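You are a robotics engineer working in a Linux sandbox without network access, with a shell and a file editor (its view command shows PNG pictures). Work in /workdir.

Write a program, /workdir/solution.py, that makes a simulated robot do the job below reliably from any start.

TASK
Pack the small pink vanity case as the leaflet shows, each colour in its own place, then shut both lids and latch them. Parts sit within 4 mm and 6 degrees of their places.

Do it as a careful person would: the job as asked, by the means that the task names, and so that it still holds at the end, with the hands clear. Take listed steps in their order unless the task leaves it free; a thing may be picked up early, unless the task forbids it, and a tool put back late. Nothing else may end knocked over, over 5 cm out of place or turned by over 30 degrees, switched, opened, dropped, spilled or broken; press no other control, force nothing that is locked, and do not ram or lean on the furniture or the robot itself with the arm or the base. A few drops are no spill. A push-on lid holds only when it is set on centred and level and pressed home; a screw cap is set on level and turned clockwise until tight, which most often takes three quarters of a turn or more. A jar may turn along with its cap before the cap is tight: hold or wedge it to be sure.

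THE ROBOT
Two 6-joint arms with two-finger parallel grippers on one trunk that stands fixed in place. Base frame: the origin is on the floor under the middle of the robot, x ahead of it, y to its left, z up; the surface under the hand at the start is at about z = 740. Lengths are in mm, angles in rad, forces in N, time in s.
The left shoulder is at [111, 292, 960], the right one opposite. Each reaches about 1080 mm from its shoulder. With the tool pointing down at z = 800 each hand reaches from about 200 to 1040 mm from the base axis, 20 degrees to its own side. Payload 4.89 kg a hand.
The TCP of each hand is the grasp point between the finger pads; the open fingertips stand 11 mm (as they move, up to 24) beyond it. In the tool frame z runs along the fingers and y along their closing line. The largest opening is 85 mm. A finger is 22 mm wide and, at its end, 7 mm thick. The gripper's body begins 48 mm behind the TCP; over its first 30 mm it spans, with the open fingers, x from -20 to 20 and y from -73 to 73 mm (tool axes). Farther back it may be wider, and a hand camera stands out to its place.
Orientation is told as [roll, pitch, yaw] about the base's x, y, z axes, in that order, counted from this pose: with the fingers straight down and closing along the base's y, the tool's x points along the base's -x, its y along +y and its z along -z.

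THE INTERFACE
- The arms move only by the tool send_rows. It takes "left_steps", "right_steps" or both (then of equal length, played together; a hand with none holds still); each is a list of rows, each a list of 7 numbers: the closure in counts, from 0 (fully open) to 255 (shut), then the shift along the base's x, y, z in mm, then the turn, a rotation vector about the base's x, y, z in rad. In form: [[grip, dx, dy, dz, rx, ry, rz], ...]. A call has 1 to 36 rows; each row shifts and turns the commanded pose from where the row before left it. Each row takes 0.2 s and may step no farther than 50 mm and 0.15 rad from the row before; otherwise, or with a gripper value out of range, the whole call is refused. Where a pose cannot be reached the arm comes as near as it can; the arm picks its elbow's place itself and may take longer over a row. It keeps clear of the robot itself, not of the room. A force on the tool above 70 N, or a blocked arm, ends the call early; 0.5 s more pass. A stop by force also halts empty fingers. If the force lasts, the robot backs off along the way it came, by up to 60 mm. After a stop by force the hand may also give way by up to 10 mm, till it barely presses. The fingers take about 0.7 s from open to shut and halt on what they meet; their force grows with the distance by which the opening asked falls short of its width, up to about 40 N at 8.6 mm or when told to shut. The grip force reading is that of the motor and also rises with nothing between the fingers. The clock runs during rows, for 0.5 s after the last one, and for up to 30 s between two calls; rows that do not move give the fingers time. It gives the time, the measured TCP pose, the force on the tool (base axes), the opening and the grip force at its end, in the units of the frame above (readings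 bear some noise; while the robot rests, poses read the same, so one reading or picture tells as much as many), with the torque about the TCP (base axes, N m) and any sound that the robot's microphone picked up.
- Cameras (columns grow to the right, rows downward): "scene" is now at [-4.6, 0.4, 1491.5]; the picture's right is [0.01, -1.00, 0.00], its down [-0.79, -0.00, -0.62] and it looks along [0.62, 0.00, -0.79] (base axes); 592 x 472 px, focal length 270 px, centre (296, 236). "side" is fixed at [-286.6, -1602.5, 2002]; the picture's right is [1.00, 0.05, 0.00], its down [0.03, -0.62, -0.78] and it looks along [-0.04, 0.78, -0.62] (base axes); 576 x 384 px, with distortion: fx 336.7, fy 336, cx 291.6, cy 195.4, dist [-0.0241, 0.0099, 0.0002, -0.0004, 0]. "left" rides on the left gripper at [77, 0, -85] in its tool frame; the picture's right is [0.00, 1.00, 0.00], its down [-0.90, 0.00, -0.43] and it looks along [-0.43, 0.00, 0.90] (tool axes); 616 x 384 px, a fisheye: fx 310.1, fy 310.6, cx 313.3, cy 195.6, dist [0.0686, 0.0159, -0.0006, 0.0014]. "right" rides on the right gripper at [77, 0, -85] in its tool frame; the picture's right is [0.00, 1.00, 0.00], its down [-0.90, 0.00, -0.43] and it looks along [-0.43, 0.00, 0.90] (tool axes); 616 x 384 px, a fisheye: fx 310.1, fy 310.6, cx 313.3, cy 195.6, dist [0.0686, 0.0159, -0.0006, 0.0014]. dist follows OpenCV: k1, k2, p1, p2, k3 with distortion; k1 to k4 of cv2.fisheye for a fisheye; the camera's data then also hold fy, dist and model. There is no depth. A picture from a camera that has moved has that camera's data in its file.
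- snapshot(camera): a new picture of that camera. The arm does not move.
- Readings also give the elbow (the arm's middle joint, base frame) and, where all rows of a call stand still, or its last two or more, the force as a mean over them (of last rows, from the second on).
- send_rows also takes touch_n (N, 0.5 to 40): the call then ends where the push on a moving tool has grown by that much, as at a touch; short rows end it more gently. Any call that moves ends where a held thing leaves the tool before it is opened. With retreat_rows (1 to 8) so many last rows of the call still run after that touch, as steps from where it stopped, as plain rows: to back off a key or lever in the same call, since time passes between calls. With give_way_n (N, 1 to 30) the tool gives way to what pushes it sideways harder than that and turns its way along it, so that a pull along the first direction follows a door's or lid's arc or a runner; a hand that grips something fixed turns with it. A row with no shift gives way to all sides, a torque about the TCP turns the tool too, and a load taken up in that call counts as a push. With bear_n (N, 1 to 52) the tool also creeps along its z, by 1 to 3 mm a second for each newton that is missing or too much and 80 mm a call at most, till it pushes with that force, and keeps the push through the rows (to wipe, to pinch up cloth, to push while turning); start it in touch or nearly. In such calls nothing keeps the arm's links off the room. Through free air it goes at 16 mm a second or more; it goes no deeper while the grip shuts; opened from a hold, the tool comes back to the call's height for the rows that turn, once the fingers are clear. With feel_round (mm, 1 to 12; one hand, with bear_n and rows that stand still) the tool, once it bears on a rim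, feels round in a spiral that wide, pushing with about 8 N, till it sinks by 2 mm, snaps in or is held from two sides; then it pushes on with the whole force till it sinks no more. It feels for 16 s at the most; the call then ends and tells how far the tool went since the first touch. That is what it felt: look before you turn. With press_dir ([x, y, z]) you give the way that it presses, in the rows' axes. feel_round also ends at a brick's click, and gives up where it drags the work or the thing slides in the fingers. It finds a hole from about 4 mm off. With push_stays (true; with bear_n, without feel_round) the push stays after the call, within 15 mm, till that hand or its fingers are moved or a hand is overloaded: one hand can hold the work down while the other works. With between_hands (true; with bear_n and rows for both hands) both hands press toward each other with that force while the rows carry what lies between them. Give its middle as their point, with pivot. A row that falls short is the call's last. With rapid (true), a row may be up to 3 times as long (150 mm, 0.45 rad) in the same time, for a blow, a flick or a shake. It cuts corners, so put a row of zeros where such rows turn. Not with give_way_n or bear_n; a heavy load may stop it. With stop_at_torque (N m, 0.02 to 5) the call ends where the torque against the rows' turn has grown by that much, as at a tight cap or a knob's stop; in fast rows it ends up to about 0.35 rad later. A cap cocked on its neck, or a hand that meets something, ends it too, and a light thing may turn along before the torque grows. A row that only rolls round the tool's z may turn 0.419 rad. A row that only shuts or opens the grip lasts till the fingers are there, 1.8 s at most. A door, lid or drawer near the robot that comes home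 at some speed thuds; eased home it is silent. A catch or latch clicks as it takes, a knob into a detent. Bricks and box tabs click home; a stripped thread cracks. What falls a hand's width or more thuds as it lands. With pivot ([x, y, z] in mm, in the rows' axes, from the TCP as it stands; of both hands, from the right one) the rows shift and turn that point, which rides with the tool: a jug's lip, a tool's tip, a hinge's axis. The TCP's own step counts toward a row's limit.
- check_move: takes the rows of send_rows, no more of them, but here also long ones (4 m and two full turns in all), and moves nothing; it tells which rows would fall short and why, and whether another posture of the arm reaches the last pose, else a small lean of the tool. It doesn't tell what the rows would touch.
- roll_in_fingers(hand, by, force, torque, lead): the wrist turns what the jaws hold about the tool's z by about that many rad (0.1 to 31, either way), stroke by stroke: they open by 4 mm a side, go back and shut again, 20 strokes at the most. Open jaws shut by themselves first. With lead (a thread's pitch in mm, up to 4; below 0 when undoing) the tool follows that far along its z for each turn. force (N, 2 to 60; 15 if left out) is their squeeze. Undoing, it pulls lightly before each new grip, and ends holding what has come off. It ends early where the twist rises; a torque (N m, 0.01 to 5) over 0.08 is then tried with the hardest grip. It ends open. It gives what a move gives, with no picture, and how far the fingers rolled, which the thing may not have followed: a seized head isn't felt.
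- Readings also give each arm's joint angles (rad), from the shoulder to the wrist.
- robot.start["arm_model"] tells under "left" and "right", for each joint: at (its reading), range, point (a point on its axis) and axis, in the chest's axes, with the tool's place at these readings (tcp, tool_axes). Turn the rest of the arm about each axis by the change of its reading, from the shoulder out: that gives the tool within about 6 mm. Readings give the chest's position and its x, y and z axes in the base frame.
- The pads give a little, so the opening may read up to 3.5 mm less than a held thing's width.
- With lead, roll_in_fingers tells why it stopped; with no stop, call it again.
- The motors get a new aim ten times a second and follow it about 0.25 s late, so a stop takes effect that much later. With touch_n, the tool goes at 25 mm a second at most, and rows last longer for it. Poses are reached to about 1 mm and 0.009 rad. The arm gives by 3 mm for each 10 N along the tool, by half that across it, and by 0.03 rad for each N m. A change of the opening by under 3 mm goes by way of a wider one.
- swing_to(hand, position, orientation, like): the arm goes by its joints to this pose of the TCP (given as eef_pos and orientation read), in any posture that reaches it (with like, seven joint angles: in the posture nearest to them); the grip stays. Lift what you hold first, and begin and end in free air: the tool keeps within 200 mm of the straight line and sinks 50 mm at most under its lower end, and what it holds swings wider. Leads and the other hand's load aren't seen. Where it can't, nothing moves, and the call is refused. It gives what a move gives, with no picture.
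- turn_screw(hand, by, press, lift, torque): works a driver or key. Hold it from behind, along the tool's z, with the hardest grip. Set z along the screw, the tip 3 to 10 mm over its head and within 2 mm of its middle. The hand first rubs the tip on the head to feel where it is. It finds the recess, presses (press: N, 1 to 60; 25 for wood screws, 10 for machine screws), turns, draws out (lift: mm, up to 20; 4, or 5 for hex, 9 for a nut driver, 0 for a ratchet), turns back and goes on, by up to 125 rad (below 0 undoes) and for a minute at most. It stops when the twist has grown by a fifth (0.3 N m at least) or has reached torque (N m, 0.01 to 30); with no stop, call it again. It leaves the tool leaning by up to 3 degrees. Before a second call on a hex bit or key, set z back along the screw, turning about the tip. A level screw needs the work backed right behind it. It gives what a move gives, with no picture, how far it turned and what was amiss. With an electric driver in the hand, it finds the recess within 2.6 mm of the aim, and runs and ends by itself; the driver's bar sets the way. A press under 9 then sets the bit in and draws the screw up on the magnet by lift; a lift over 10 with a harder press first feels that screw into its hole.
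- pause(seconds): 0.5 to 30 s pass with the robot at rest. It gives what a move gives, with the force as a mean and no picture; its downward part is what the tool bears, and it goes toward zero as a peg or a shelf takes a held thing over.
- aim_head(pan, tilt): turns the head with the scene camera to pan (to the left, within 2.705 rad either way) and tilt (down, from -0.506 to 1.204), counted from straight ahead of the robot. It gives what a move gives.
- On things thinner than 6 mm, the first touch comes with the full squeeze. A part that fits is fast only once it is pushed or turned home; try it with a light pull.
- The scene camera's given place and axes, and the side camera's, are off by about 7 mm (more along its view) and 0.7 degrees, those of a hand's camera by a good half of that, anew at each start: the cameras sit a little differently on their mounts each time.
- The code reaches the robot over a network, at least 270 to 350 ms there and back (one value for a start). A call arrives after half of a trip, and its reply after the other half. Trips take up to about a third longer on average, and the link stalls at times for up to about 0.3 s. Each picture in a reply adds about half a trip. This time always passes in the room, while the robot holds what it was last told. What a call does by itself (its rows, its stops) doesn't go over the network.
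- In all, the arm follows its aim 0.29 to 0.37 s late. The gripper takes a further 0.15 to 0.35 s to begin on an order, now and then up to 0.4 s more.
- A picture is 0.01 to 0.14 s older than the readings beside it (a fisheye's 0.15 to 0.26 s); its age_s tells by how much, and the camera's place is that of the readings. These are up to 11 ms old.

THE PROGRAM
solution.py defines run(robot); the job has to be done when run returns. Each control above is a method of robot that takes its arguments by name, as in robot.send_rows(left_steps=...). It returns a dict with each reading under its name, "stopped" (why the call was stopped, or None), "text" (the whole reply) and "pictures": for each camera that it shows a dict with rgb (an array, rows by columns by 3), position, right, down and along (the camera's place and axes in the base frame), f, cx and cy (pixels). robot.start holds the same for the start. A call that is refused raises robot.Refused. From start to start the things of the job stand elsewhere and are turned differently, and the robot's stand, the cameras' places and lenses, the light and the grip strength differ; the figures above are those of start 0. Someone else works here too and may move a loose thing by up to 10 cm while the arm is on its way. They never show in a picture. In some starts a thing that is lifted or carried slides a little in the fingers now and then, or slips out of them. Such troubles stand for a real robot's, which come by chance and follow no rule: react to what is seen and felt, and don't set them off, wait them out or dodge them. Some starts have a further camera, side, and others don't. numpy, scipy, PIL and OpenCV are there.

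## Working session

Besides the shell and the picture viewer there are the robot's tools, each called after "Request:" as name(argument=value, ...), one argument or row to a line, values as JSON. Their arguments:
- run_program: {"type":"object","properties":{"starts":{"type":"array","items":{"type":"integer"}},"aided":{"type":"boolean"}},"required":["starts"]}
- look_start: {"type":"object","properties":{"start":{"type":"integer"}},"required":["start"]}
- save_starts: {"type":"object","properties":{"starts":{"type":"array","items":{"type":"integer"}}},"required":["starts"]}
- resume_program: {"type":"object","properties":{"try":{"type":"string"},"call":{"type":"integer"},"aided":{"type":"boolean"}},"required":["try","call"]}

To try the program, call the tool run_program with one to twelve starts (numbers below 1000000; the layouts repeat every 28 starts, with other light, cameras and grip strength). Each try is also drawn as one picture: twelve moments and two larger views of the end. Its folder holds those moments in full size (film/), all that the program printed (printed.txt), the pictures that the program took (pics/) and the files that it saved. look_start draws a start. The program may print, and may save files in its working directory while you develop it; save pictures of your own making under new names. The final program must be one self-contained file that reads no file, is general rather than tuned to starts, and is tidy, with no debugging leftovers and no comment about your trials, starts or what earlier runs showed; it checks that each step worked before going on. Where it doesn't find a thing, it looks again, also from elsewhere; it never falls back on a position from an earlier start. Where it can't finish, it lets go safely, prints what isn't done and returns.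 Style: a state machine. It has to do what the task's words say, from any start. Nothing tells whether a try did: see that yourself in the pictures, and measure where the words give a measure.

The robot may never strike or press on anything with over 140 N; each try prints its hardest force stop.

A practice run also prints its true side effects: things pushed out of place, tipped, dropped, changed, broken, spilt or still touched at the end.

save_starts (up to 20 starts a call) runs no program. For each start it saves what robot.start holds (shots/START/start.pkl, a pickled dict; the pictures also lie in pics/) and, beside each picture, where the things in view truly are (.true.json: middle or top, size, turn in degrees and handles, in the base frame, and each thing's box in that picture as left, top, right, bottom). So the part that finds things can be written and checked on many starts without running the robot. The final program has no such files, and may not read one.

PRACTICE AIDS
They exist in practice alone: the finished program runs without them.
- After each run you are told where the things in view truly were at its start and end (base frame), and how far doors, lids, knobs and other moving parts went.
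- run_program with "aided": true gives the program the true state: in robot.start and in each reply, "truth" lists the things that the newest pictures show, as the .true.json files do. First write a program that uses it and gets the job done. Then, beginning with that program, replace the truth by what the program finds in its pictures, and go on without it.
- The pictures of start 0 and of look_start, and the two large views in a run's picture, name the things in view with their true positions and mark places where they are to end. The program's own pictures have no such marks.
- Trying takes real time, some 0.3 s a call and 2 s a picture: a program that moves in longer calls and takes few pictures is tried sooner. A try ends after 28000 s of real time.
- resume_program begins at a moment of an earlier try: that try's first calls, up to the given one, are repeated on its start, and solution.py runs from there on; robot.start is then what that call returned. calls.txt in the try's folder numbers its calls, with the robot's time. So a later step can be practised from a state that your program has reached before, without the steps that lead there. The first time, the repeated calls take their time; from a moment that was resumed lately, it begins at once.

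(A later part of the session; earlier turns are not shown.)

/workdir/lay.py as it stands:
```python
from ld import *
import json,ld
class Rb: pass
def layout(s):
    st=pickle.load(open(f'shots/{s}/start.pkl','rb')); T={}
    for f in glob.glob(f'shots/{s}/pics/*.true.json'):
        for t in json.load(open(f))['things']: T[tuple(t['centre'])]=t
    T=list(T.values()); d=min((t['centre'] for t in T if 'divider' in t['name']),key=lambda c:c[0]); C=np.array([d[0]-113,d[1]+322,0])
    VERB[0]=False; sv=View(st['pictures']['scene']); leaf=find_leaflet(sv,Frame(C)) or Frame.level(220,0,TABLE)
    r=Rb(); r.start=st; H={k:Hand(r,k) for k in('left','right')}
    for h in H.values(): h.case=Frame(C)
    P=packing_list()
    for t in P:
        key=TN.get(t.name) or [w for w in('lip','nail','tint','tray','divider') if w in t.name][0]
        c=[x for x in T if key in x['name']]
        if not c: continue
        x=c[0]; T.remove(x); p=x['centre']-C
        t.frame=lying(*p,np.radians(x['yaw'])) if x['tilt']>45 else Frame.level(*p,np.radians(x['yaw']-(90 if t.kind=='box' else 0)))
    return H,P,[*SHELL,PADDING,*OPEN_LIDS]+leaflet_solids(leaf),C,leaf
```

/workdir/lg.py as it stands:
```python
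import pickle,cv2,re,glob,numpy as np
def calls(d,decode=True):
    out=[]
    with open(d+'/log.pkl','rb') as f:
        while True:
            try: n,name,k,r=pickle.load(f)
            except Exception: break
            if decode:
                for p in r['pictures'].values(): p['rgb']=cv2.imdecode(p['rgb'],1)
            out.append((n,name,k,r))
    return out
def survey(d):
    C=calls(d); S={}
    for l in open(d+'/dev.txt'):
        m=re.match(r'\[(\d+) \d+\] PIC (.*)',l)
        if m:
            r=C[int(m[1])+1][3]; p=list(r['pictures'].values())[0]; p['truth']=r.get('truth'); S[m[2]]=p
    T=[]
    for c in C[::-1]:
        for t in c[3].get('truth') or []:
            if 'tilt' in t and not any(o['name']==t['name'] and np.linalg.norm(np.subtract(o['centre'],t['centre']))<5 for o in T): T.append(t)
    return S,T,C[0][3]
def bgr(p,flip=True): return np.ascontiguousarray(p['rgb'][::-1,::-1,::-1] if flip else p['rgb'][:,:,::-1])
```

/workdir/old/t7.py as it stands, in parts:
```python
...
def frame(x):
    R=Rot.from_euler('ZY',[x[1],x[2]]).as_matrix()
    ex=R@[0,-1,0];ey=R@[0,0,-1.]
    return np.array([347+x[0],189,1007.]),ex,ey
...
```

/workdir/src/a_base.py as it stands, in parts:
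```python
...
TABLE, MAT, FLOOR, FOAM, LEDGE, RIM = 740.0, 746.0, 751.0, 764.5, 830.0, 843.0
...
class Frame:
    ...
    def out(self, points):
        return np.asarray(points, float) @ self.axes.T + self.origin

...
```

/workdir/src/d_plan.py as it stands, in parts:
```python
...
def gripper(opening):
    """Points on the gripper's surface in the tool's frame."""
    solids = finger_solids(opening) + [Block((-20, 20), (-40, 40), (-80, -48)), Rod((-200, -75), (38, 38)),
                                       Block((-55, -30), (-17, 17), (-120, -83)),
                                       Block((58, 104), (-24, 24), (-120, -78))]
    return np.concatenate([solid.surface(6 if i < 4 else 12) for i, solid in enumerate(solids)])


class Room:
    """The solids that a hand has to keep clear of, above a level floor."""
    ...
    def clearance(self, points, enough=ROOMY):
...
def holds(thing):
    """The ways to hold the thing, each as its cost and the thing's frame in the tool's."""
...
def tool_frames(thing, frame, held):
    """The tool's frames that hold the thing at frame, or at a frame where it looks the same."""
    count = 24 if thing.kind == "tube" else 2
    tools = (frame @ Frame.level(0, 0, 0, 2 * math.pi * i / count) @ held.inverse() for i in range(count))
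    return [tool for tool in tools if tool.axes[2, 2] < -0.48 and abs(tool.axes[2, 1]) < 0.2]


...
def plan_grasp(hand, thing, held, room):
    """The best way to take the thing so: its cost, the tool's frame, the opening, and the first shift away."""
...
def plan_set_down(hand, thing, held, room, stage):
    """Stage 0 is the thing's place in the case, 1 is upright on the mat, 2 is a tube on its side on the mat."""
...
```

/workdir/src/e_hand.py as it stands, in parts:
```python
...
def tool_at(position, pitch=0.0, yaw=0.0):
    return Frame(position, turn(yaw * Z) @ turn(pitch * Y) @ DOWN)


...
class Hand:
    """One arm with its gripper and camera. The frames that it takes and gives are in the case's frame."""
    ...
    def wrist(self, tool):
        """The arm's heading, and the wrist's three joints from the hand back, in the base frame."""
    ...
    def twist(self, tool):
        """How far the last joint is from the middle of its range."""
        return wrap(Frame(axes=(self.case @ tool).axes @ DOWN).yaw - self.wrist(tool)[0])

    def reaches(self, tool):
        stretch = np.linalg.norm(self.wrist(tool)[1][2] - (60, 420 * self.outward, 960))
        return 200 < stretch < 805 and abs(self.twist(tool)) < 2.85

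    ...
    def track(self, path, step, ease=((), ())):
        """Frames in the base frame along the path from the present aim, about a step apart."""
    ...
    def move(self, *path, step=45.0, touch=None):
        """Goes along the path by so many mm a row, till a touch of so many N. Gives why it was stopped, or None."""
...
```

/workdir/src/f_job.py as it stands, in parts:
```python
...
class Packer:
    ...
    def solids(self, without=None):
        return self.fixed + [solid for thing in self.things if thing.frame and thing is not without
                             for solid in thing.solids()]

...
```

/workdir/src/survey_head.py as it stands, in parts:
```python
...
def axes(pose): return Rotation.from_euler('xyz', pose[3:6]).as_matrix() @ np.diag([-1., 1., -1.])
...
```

```bash
cd /workdir && export OMP_NUM_THREADS=1 OPENBLAS_NUM_THREADS=1 && cat > tmp.py <<'E'
from lay import *
for s,name in ((0,'brown skin tint'),(10,'pink lip colour'),(13,'orange lip colour'),(17,'purple lip colour'),(17,'orange lip colour'),(19,'orange lip colour')):
    H,P,F,C,leaf=layout(s); h=H['left']
    for t in P:
        if t.name==name: break
        t.frame=t.place
    sol=F+[q for o in P if o is not t and o.frame for q in o.solids()]
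    room=Room(sol,t.frame.out(t.surface)[:,2].min()-.5)
    print(s,name,C,t.frame.origin,t.frame.axes[:,2],[ (o.name[:8],(o.frame.origin-t.frame.origin).astype(int).tolist()) for o in P if o is not t and np.linalg.norm(o.frame.origin-t.frame.origin)<120])
    for cost,held in holds(t):
        tf=tool_frames(t,t.frame,held)
        if not tf: continue
        g=plan_grasp(h,t,held,room)
        print('   %.1f'%cost,len(tf),[(h.reaches(x),int(np.linalg.norm(h.wrist(x)[1][2]-(60,420,960))),round(h.twist(x),2),round(room.clearance(x.out(gripper(t.width+10))),1)) for x in tf],g is not None,[plan_set_down(h,t,held,Room(sol,MAT),k) is not None for k in range(3)])
E
timeout 300 python tmp.py 2>&1 | sed 's/np.float64//g; s/np.True_/T/g; s/np.False_/F/g'
```

```text
0 brown skin tint [533. -45.   0.] [-37. 505. 758.] [-1.    0.02  0.  ] [('lilac bo', [-75, 21, -8])]
   6.3 1 [(F, 136, -0.96, -1.0)] False [True, True, False]
   6.3 1 [(F, 136, 2.19, (-8.2))] False [True, True, True]
   7.9 1 [(F, 127, 2.31, (-8.2))] False [False, True, True]
   10.1 1 [(F, 150, 2.45, (-9.2))] False [False, True, True]
   10.1 1 [(F, 150, -0.69, (-9.2))] False [False, True, True]
   15.7 1 [(True, 293, -0.45, (-8.5))] False [False, False, True]
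10 pink lip colour [583. -95.   0.] [-143.  486.  751.] [-1.  0.  0.] [('purple l', [16, 59, 25])]
   6.3 1 [(F, 118, -0.89, -1.0)] False [True, True, False]
   6.3 1 [(F, 118, 2.25, 12.0)] False [True, True, False]
   7.9 1 [(F, 90, 2.45, 12.0)] False [False, True, False]
   10.1 1 [(F, 98, 2.63, 12.0)] False [False, True, False]
   10.1 1 [(F, 98, -0.51, 12.0)] False [False, True, False]
   15.7 1 [(True, 244, -0.3, (4.9))] True [False, False, False]
13 orange lip colour [483. -95.   0.] [ 59. 491. 751.] [0.99 0.1  0.  ] [('teal nai', [-90, 42, 25]), ('yellow n', [-32, 1, 25]), ('green bo', [27, -103, 5])]
   6.3 1 [(False, 640, 3.06, -1.0)] False [False, True, False]
   6.3 1 [(True, 640, -0.08, 12.0)] False [False, True, False]
   7.9 1 [(True, 602, -0.09, 12.0)] False [False, True, False]
   10.1 1 [(True, 543, -0.09, 12.0)] False [False, True, False]
   10.1 1 [(False, 543, 3.05, 12.0)] False [False, True, False]
   15.7 1 [(False, 383, 3.02, 12.0)] False [False, False, False]
17 purple lip colour [433. -45.   0.] [-124.  492.  751.] [-0.99  0.1   0.  ] [('yellow n', [112, 23, 25])]
   6.3 1 [(F, 100, -2.77, -1.0)] False [True, True, False]
   6.3 1 [(F, 100, 0.37, 12.0)] False [True, True, True]
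   7.9 1 [(F, 106, 0.78, 12.0)] False [False, True, True]
   10.1 1 [(F, 98, 1.15, 12.0)] False [False, True, True]
   10.1 1 [(F, 98, -1.99, 12.0)] False [False, True, True]
   15.7 1 [(F, 104, -0.83, 12.0)] False [False, False, False]
17 orange lip colour [433. -45.   0.] [213. 269. 751.] [ 0. -1.  0.] [('cream sk', [-13, 89, 25])]
   6.3 1 [(True, 626, 2.01, -1.0)] False [False, True, False]
   6.3 1 [(True, 626, -1.13, (-2.8))] False [False, True, True]
   7.9 1 [(True, 604, -1.16, (-3.0))] False [False, True, True]
   10.1 1 [(True, 574, -1.23, (-3.0))] False [False, True, True]
   10.1 1 [(True, 574, 1.92, (-3.0))] False [False, True, True]
   15.7 1 [(True, 510, 1.7, (-2.9))] False [False, False, False]
19 orange lip colour [483. -95.   0.] [-147.  494.  751.] [-1.  0.  0.] [('teal nai', [81, 3, 25])]
   6.3 1 [(F, 158, -1.01, -1.0)] False [False, True, False]
   6.3 1 [(F, 158, 2.13, 12.0)] False [False, True, False]
   7.9 1 [(F, 118, 1.98, 12.0)] False [False, True, False]
   10.1 1 [(F, 84, 1.87, 12.0)] False [False, True, False]
   10.1 1 [(F, 84, -1.27, 12.0)] False [False, True, False]
   15.7 1 [(F, 133, -0.46, 12.0)] False [False, False, False]
```

```bash
cd /workdir && cat > probe_tail.py <<'E'

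def run(robot):
    h = Hand(robot, "left")
    Hand(robot, "right").move(tool_at((520, -560, 1100)))
    h.move(tool_at((480, 450, 950)))
    rng = np.random.default_rng(1)
    f = open("probe.txt", "w")
    n = 0
    while n < 130:
        p = (rng.uniform(270, 520), rng.uniform(250, 600), rng.uniform(765, 900))
        tool = tool_at(p, rng.choice([0, 0, 0.5, -0.5, 0.9, -0.9]), rng.uniform(-2, 2))
        s = np.linalg.norm(h.wrist(tool)[1][2] - (60, 420, 960))
        if s > 260 or abs(h.twist(tool)) > 2.8:
            continue
        n += 1
        fr = h.track([tool], 120)
        rows = [[0, *map(float, np.r_[b.origin - a.origin, Rotation.from_matrix(b.axes @ a.axes.T).as_rotvec()])] for a, b in zip(fr, fr[1:])]
        try:
            t = robot.check_move(left_steps=rows[:36])["text"]
        except robot.Refused as e:
            t = "REFUSED " + str(e)
        f.write("%d | %s %s tw %.1f rows %d | %s\n" % (s, np.round(p), np.round(tool.axes[:, 2], 2), h.twist(tool), len(rows), t.replace("\n", " / ")))
        f.flush()
    print(robot.start["arm_model"]["left"])
E
cat src/a_base.py src/c_things.py src/d_plan.py src/e_hand.py probe_tail.py > solution.py; echo 'def dev(*a): pass' >> solution.py
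```

```text
(no output)
```

Request:
run_program(
  starts=[0],
  aided=true,
)

```text
start 0: the program ran to its end; ended at 57 s after 132 calls; force stops 0; side effects: none; picture: runs/016_start0/film.png
truly, at the start (base frame, mm): case divider middle [646.0, -367.0, 776.0], turned -90.0 degrees; case divider middle [684.0, -367.0, 776.0], turned -90.0 degrees; matte lip colour middle [565.0, 168.0, 782.0], turned -179.0 degrees; matte lip colour middle [520.0, 482.0, 776.0], turned 51.0 degrees; matte lip colour middle [585.0, 230.0, 782.0], turned -17.0 degrees; matte lip colour middle [619.0, 164.0, 782.0], turned 158.0 degrees; nail lacquer middle [365.0, 138.0, 782.0], turned 94.0 degrees; nail lacquer middle [438.0, 164.0, 782.0], turned -16.0 degrees; nail lacquer middle [633.0, 353.0, 782.0], turned -172.0 degrees; skin tint middle [465.0, 287.0, 782.0], turned -5.0 degrees; skin tint middle [496.0, 460.0, 758.0], turned 179.0 degrees; small lift-out tray middle [508.0, -386.0, 766.0], turned 89.0 degrees; wispy lash box middle [827.0, 234.0, 750.0], turned -156.0 degrees; cotton pad box middle [715.0, 236.0, 755.0], turned 83.0 degrees; brow palette middle [421.0, 481.0, 750.0], turned -82.0 degrees; hoop earring box middle [637.0, 434.0, 754.0], turned -153.0 degrees
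truly, at the end (base frame, mm): case divider middle [646.0, -367.0, 776.0], turned -90.0 degrees; case divider middle [684.0, -367.0, 776.0], turned -90.0 degrees; matte lip colour middle [565.0, 168.0, 782.0], turned -179.0 degrees; matte lip colour middle [520.0, 482.0, 776.0], turned 51.0 degrees; matte lip colour middle [585.0, 230.0, 782.0], turned -17.0 degrees; matte lip colour middle [619.0, 164.0, 782.0], turned 158.0 degrees; nail lacquer middle [365.0, 138.0, 782.0], turned 94.0 degrees; nail lacquer middle [438.0, 164.0, 782.0], turned -16.0 degrees; nail lacquer middle [633.0, 353.0, 782.0], turned -172.0 degrees; skin tint middle [465.0, 287.0, 782.0], turned -5.0 degrees; skin tint middle [496.0, 460.0, 758.0], turned 179.0 degrees; small lift-out tray middle [508.0, -386.0, 766.0], turned 89.0 degrees; wispy lash box middle [827.0, 234.0, 750.0], turned -156.0 degrees; cotton pad box middle [715.0, 236.0, 755.0], turned 83.0 degrees; brow palette middle [421.0, 481.0, 750.0], turned -82.0 degrees; hoop earring box middle [637.0, 434.0, 754.0], turned -153.0 degrees
{'at': [-0.37769, 0.17261, 0.0, 1.66033, 1.83294, 1.5708, -0.37769], 'range': [[-2.96706, 2.96706], [-1.65806, 1.95477], [0.0, 0.0], [0.03491, 2.86234], [-1.15192, 4.76475], [-2.96706, 2.96706], [-3.05433, 3.05433]], 'point': [[60.0, 420.0, 0.0], [110.9, 291.7, 0.0], [110.9, 291.7, 0.0], [130.5, 440.4, 418.7], [482.4, 580.0, 317.1], [529.2, 462.0, 317.1], [622.2, 498.9, 217.1]], 'axis': [[0.0, 0.0, -1.0], [-0.3688, 0.9295, 0.0], [0.0, 0.0, 0.0], [-0.3688, 0.9295, 0.0], [0.3688, -0.9295, 0.0], [0.9295, 0.3688, 0.0], [0.0, 0.0, 1.0]], 'slides': [False, False, False, False, False, False, False], 'tcp': [622.2, 498.8, 75.0], 'tool_axes': [[-1.0, 0.0, 0.0], [0.0, 1.0, 0.0], [0.0, 0.0, -1.0]]}
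```

```bash
cd /workdir && sort -n runs/016_start0/probe.txt | awk -F'|' '{print $1, ($3 ~ /every row is in reach/ ? "ok" : "NO")}' | tr -s ' ' | tr '\n' ';'; echo; sort -n runs/016_start0/probe.txt | grep -v 'every row is in reach' | cut -c1-330 | awk 'NR%4==1' | head -14
```

```text
16 NO;23 NO;35 NO;53 NO;70 NO;83 NO;87 NO;89 NO;90 NO;96 NO;98 NO;99 NO;101 NO;104 NO;116 NO;118 NO;122 NO;124 NO;131 NO;133 NO;137 NO;137 NO;138 NO;139 NO;140 NO;141 NO;141 NO;142 NO;146 NO;146 ok;146 NO;147 NO;150 ok;152 ok;152 NO;153 ok;155 ok;155 NO;158 ok;158 ok;159 ok;159 ok;159 NO;160 ok;162 ok;165 ok;170 NO;170 ok;171 ok;172 ok;174 ok;177 ok;178 ok;180 ok;180 ok;181 ok;183 ok;187 ok;187 ok;188 ok;188 ok;189 ok;191 ok;191 ok;194 ok;194 ok;194 ok;195 ok;195 ok;199 ok;201 ok;205 ok;207 ok;207 ok;207 ok;208 ok;210 ok;212 ok;217 ok;217 NO;218 ok;219 ok;220 ok;220 ok;220 ok;220 ok;222 ok;223 ok;225 ok;227 ok;227 ok;228 ok;231 ok;232 ok;234 ok;234 ok;237 ok;237 ok;238 ok;238 ok;238 ok;240 ok;241 ok;242 ok;242 ok;242 ok;243 ok;244 ok;245 ok;245 ok;245 ok;246 ok;247 ok;247 ok;247 ok;248 ok;249 ok;249 ok;250 ok;251 ok;251 ok;252 ok;252 ok;255 ok;255 ok;256 ok;257 ok;257 ok;258 ok;259 ok;
16 | [329. 496. 792.] [ 0.47  0.11 -0.88] tw -1.0 rows 5 | left hand would fall short: row 4, 5 (row 4: the arm would meet the robot's body; short by 35.0 mm and 0.087 rad; no clear posture reaches the last pose from here; it does with the tool turned by [-0.209, 0.14, -0.087] rad about the base axes)
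70 | [271. 429. 863.] [ 0.33  0.35 -0.88] tw 0.3 rows 8 | left hand would fall short: row 6, 7, 8 (row 6: the arm would meet the robot's body; short by 24.0 mm and 0.105 rad; no clear posture reaches the last pose from here; it does with the tool turned by [0.157, 0.175, 0.122] rad about the base axes)
90 | [460. 459. 889.] [ 0.78  0.   -0.62] tw -0.9 rows 8 | left hand would fall short: row 7, 8 (row 7: the arm would meet the robot's body; short by 7.0 mm and 0.105 rad; another posture of the arm reaches the last pose)
101 | [347. 264. 869.] [ 0.4  -0.68 -0.62] tw -1.9 rows 12 | left hand would fall short: row 8, 9, 10, 11, 12 (row 8: the arm would meet the robot's body; short by 9.0 mm and 0.052 rad; no clear posture reaches the last pose from here; it does with the tool turned by [-0.087, 0.14, -0.209] rad about the base axes)
122 | [275. 308. 807.] [ 0.67 -0.41 -0.62] tw -1.7 rows 9 | left hand would fall short: row 5, 6, 7, 8, 9 (row 5: the arm would meet the robot's body; short by 32.0 mm and 0.105 rad; no clear posture reaches the last pose from here)
137 | [280. 297. 874.] [ 0.33 -0.71 -0.62] tw -2.6 rows 12 | left hand would fall short: row 8, 9, 10, 11, 12 (row 8: the arm would meet the robot's body; short by 18.0 mm and 0.105 rad; no clear posture reaches the last pose from here)
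140 | [314. 275. 775.] [-0.03 -0.48 -0.88] tw -2.1 rows 14 | left hand would fall short: row 12, 13, 14 (row 12: the arm would meet the robot's body; short by 20.0 mm and 0.122 rad; no clear posture reaches the last pose from here; it does with the tool turned by [0.017, 0.227, -0.122] rad about the base axes)
146 | [297. 321. 803.] [ 0.  0. -1.] tw -0.9 rows 6 | left hand would fall short: row 6 (row 6: the arm would meet the robot's body; short by 6.0 mm and 0.017 rad; no clear posture reaches the last pose from here; it does with the tool turned by [-0.192, 0.175, 0.0] rad about the base axes)
155 | [346. 600. 800.] [ 0.14  0.77 -0.62] tw 0.9 rows 14 | left hand would fall short: row 9, 10, 11, 12, 13, 14 (row 9: the arm would meet the robot's body; short by 17.0 mm and 0.105 rad; no clear posture reaches the last pose from here; it does with the tool turned by [-0.157, 0.14, 0.14] rad about the base axes)
```

```bash
cd /workdir && sort -n runs/016_start0/probe.txt | grep -v 'every row is in reach' | awk '$1>150' | cut -c1-330; echo; grep -c "another posture" runs/016_start0/probe.txt; sort -n runs/016_start0/probe.txt | grep "another posture" | cut -c1-70; python - <<'E'
import sys; sys.argv=['x']
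from lay import *
o=[]
for s in range(28):
    H,P,F,C,leaf=layout(s)
    for t in P:
        p=t.frame.origin+C
        if t.kind in('tube','box'):
            tool=tool_at((*t.frame.origin[:2],t.frame.origin[2]+(35 if t.kind=='tube' and t.frame.axes[2,2]>.5 else 18)))
            st=np.linalg.norm(H['left'].wrist(tool)[1][2]-(60,420,960))
            if st<215: print(s,t.name,p,'lying' if t.frame.axes[2,2]<.5 else '',int(st))
E
```

```text
152 | [336. 368. 830.] [ 0.28 -0.73 -0.62] tw -2.3 rows 12 | left hand would fall short: row 9, 10, 11, 12 (row 9: the arm would meet the robot's body; short by 14.0 mm and 0.105 rad; another posture of the arm reaches the last pose)
155 | [346. 600. 800.] [ 0.14  0.77 -0.62] tw 0.9 rows 14 | left hand would fall short: row 9, 10, 11, 12, 13, 14 (row 9: the arm would meet the robot's body; short by 17.0 mm and 0.105 rad; no clear posture reaches the last pose from here; it does with the tool turned by [-0.157, 0.14, 0.14] rad about the base axes)
159 | [353. 453. 900.] [ 0.78 -0.1  -0.62] tw -2.1 rows 8 | left hand would fall short: row 5, 6, 7, 8 (row 5: the arm would meet the robot's body; short by 3.0 mm and 0.017 rad; no clear posture reaches the last pose from here; it does with the tool turned by [-0.175, 0.401, -0.297] rad about the base axes)
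170 | [388. 346. 766.] [ 0.65  0.43 -0.62] tw 0.8 rows 9 | left hand would fall short: row 6, 7, 8, 9 (row 6: the arm would meet the robot's body; short by 25.0 mm and 0.122 rad; no clear posture reaches the last pose from here; it does with the tool turned by [0.0, 0.209, 0.14] rad about the base axes)
217 | [293. 323. 899.] [-0.05 -0.48 -0.88] tw 0.8 rows 13 | left hand would fall short: row 13 (row 13: the arm would meet the robot's body; short by 5.0 mm and 0.035 rad; no clear posture reaches the last pose from here; it does with the tool turned by [-0.175, 0.175, -0.087] rad about the base axes)

10
83 | [350. 493. 838.] [ 0.47  0.63 -0.62] tw 0.6 rows 11 | left hand w
87 | [428. 383. 856.] [ 0.65 -0.43 -0.62] tw -1.6 rows 9 | left hand w
90 | [460. 459. 889.] [ 0.78  0.   -0.62] tw -0.9 rows 8 | left hand w
96 | [350. 508. 815.] [ 0.7  -0.34 -0.62] tw -2.1 rows 9 | left hand w
98 | [294. 568. 867.] [ 0.13  0.46 -0.88] tw 0.4 rows 12 | left hand w
99 | [350. 513. 813.] [ 0.25  0.41 -0.88] tw 0.4 rows 10 | left hand w
104 | [282. 583. 793.] [-0.05  0.48 -0.88] tw 0.9 rows 15 | left hand 
116 | [414. 478. 820.] [ 0.48  0.06 -0.88] tw -0.6 rows 5 | left hand 
146 | [371. 346. 772.] [ 0.69  0.37 -0.62] tw 0.7 rows 9 | left hand w
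152 | [336. 368. 830.] [ 0.28 -0.73 -0.62] tw -2.3 rows 12 | left hand
1 brown skin tint [320. 264. 782.]  198
1 green box [348. 486. 750.]  170
4 red lip colour [245. 177. 776.]  197
4 orange lip colour [241. 400. 776.]  95
4 lilac box [323. 413. 755.]  137
7 lemon box [336. 387. 753.]  153
9 red lip colour [331. 257. 782.]  211
9 purple lip colour [294. 340. 776.]  142
9 orange lip colour [338. 505. 776.]  183
12 blue nail lacquer [366. 492. 776.]  206
14 cream skin tint [377. 367. 776.]  213
15 purple lip colour [342. 408. 776.]  175
16 orange lip colour [300. 357. 776.]  143
16 blue nail lacquer [315. 506. 776.]  162
17 purple lip colour [309. 447. 751.] lying 122
17 teal nail lacquer [246. 217. 776.]  168
19 red lip colour [295. 222. 776.]  199
19 orange lip colour [336. 399. 751.] lying 151
21 cream skin tint [359. 350. 776.]  199
23 red lip colour [319. 468. 776.]  157
25 red lip colour [296. 305. 776.]  156
25 pink lip colour [322. 565. 776.]  191
26 teal nail lacquer [321. 470. 776.]  159
27 blue nail lacquer [298. 262. 776.]  178
```

```bash
cd /workdir && cp -r src old/src_v1 && grep -h -E 'grip [0-9]' runs/015_start4*/dev.txt | awk '{print $4}' | tr '\n' ' '; echo; grep -h -B2 -A3 'thud' runs/015_start40/dev.txt | cut -c1-120; python - <<'E'
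from lg import *
C=calls('runs/015_start40',False)
print([c[3]['right_opening'] for c in C[-14:-6] if 'right_opening' in c[3]])
E
```

```text
3.20 3.10 21.60 22.50 21.50 22.20 16.80 17.00 16.80 23.10 23.50 5.90 50.50 50.70 51.80 51.00 2.90 3.30 22.20 21.90 22.00 22.10 16.90 16.80 16.60 24.00 23.30 23.70 23.80 5.90 50.50 50.80 52.00 50.10 
[350 760] == shut_lid 
[355 779] STOP stopped in row 13 (right hand): the force on the tool changed by as much as was asked; the commanded pose
[355 779] heard: thud
[355 779] lid [  0.3 -15.2 901.9]
[356 781] == latch 
[359 793] STOP stopped in row 15 (right hand): the force on the tool changed by as much as was asked; the commanded pose
[0.1, 0.1, 0.1, 0.1, 0.1, 0.1, 0.1, 0.1]
```

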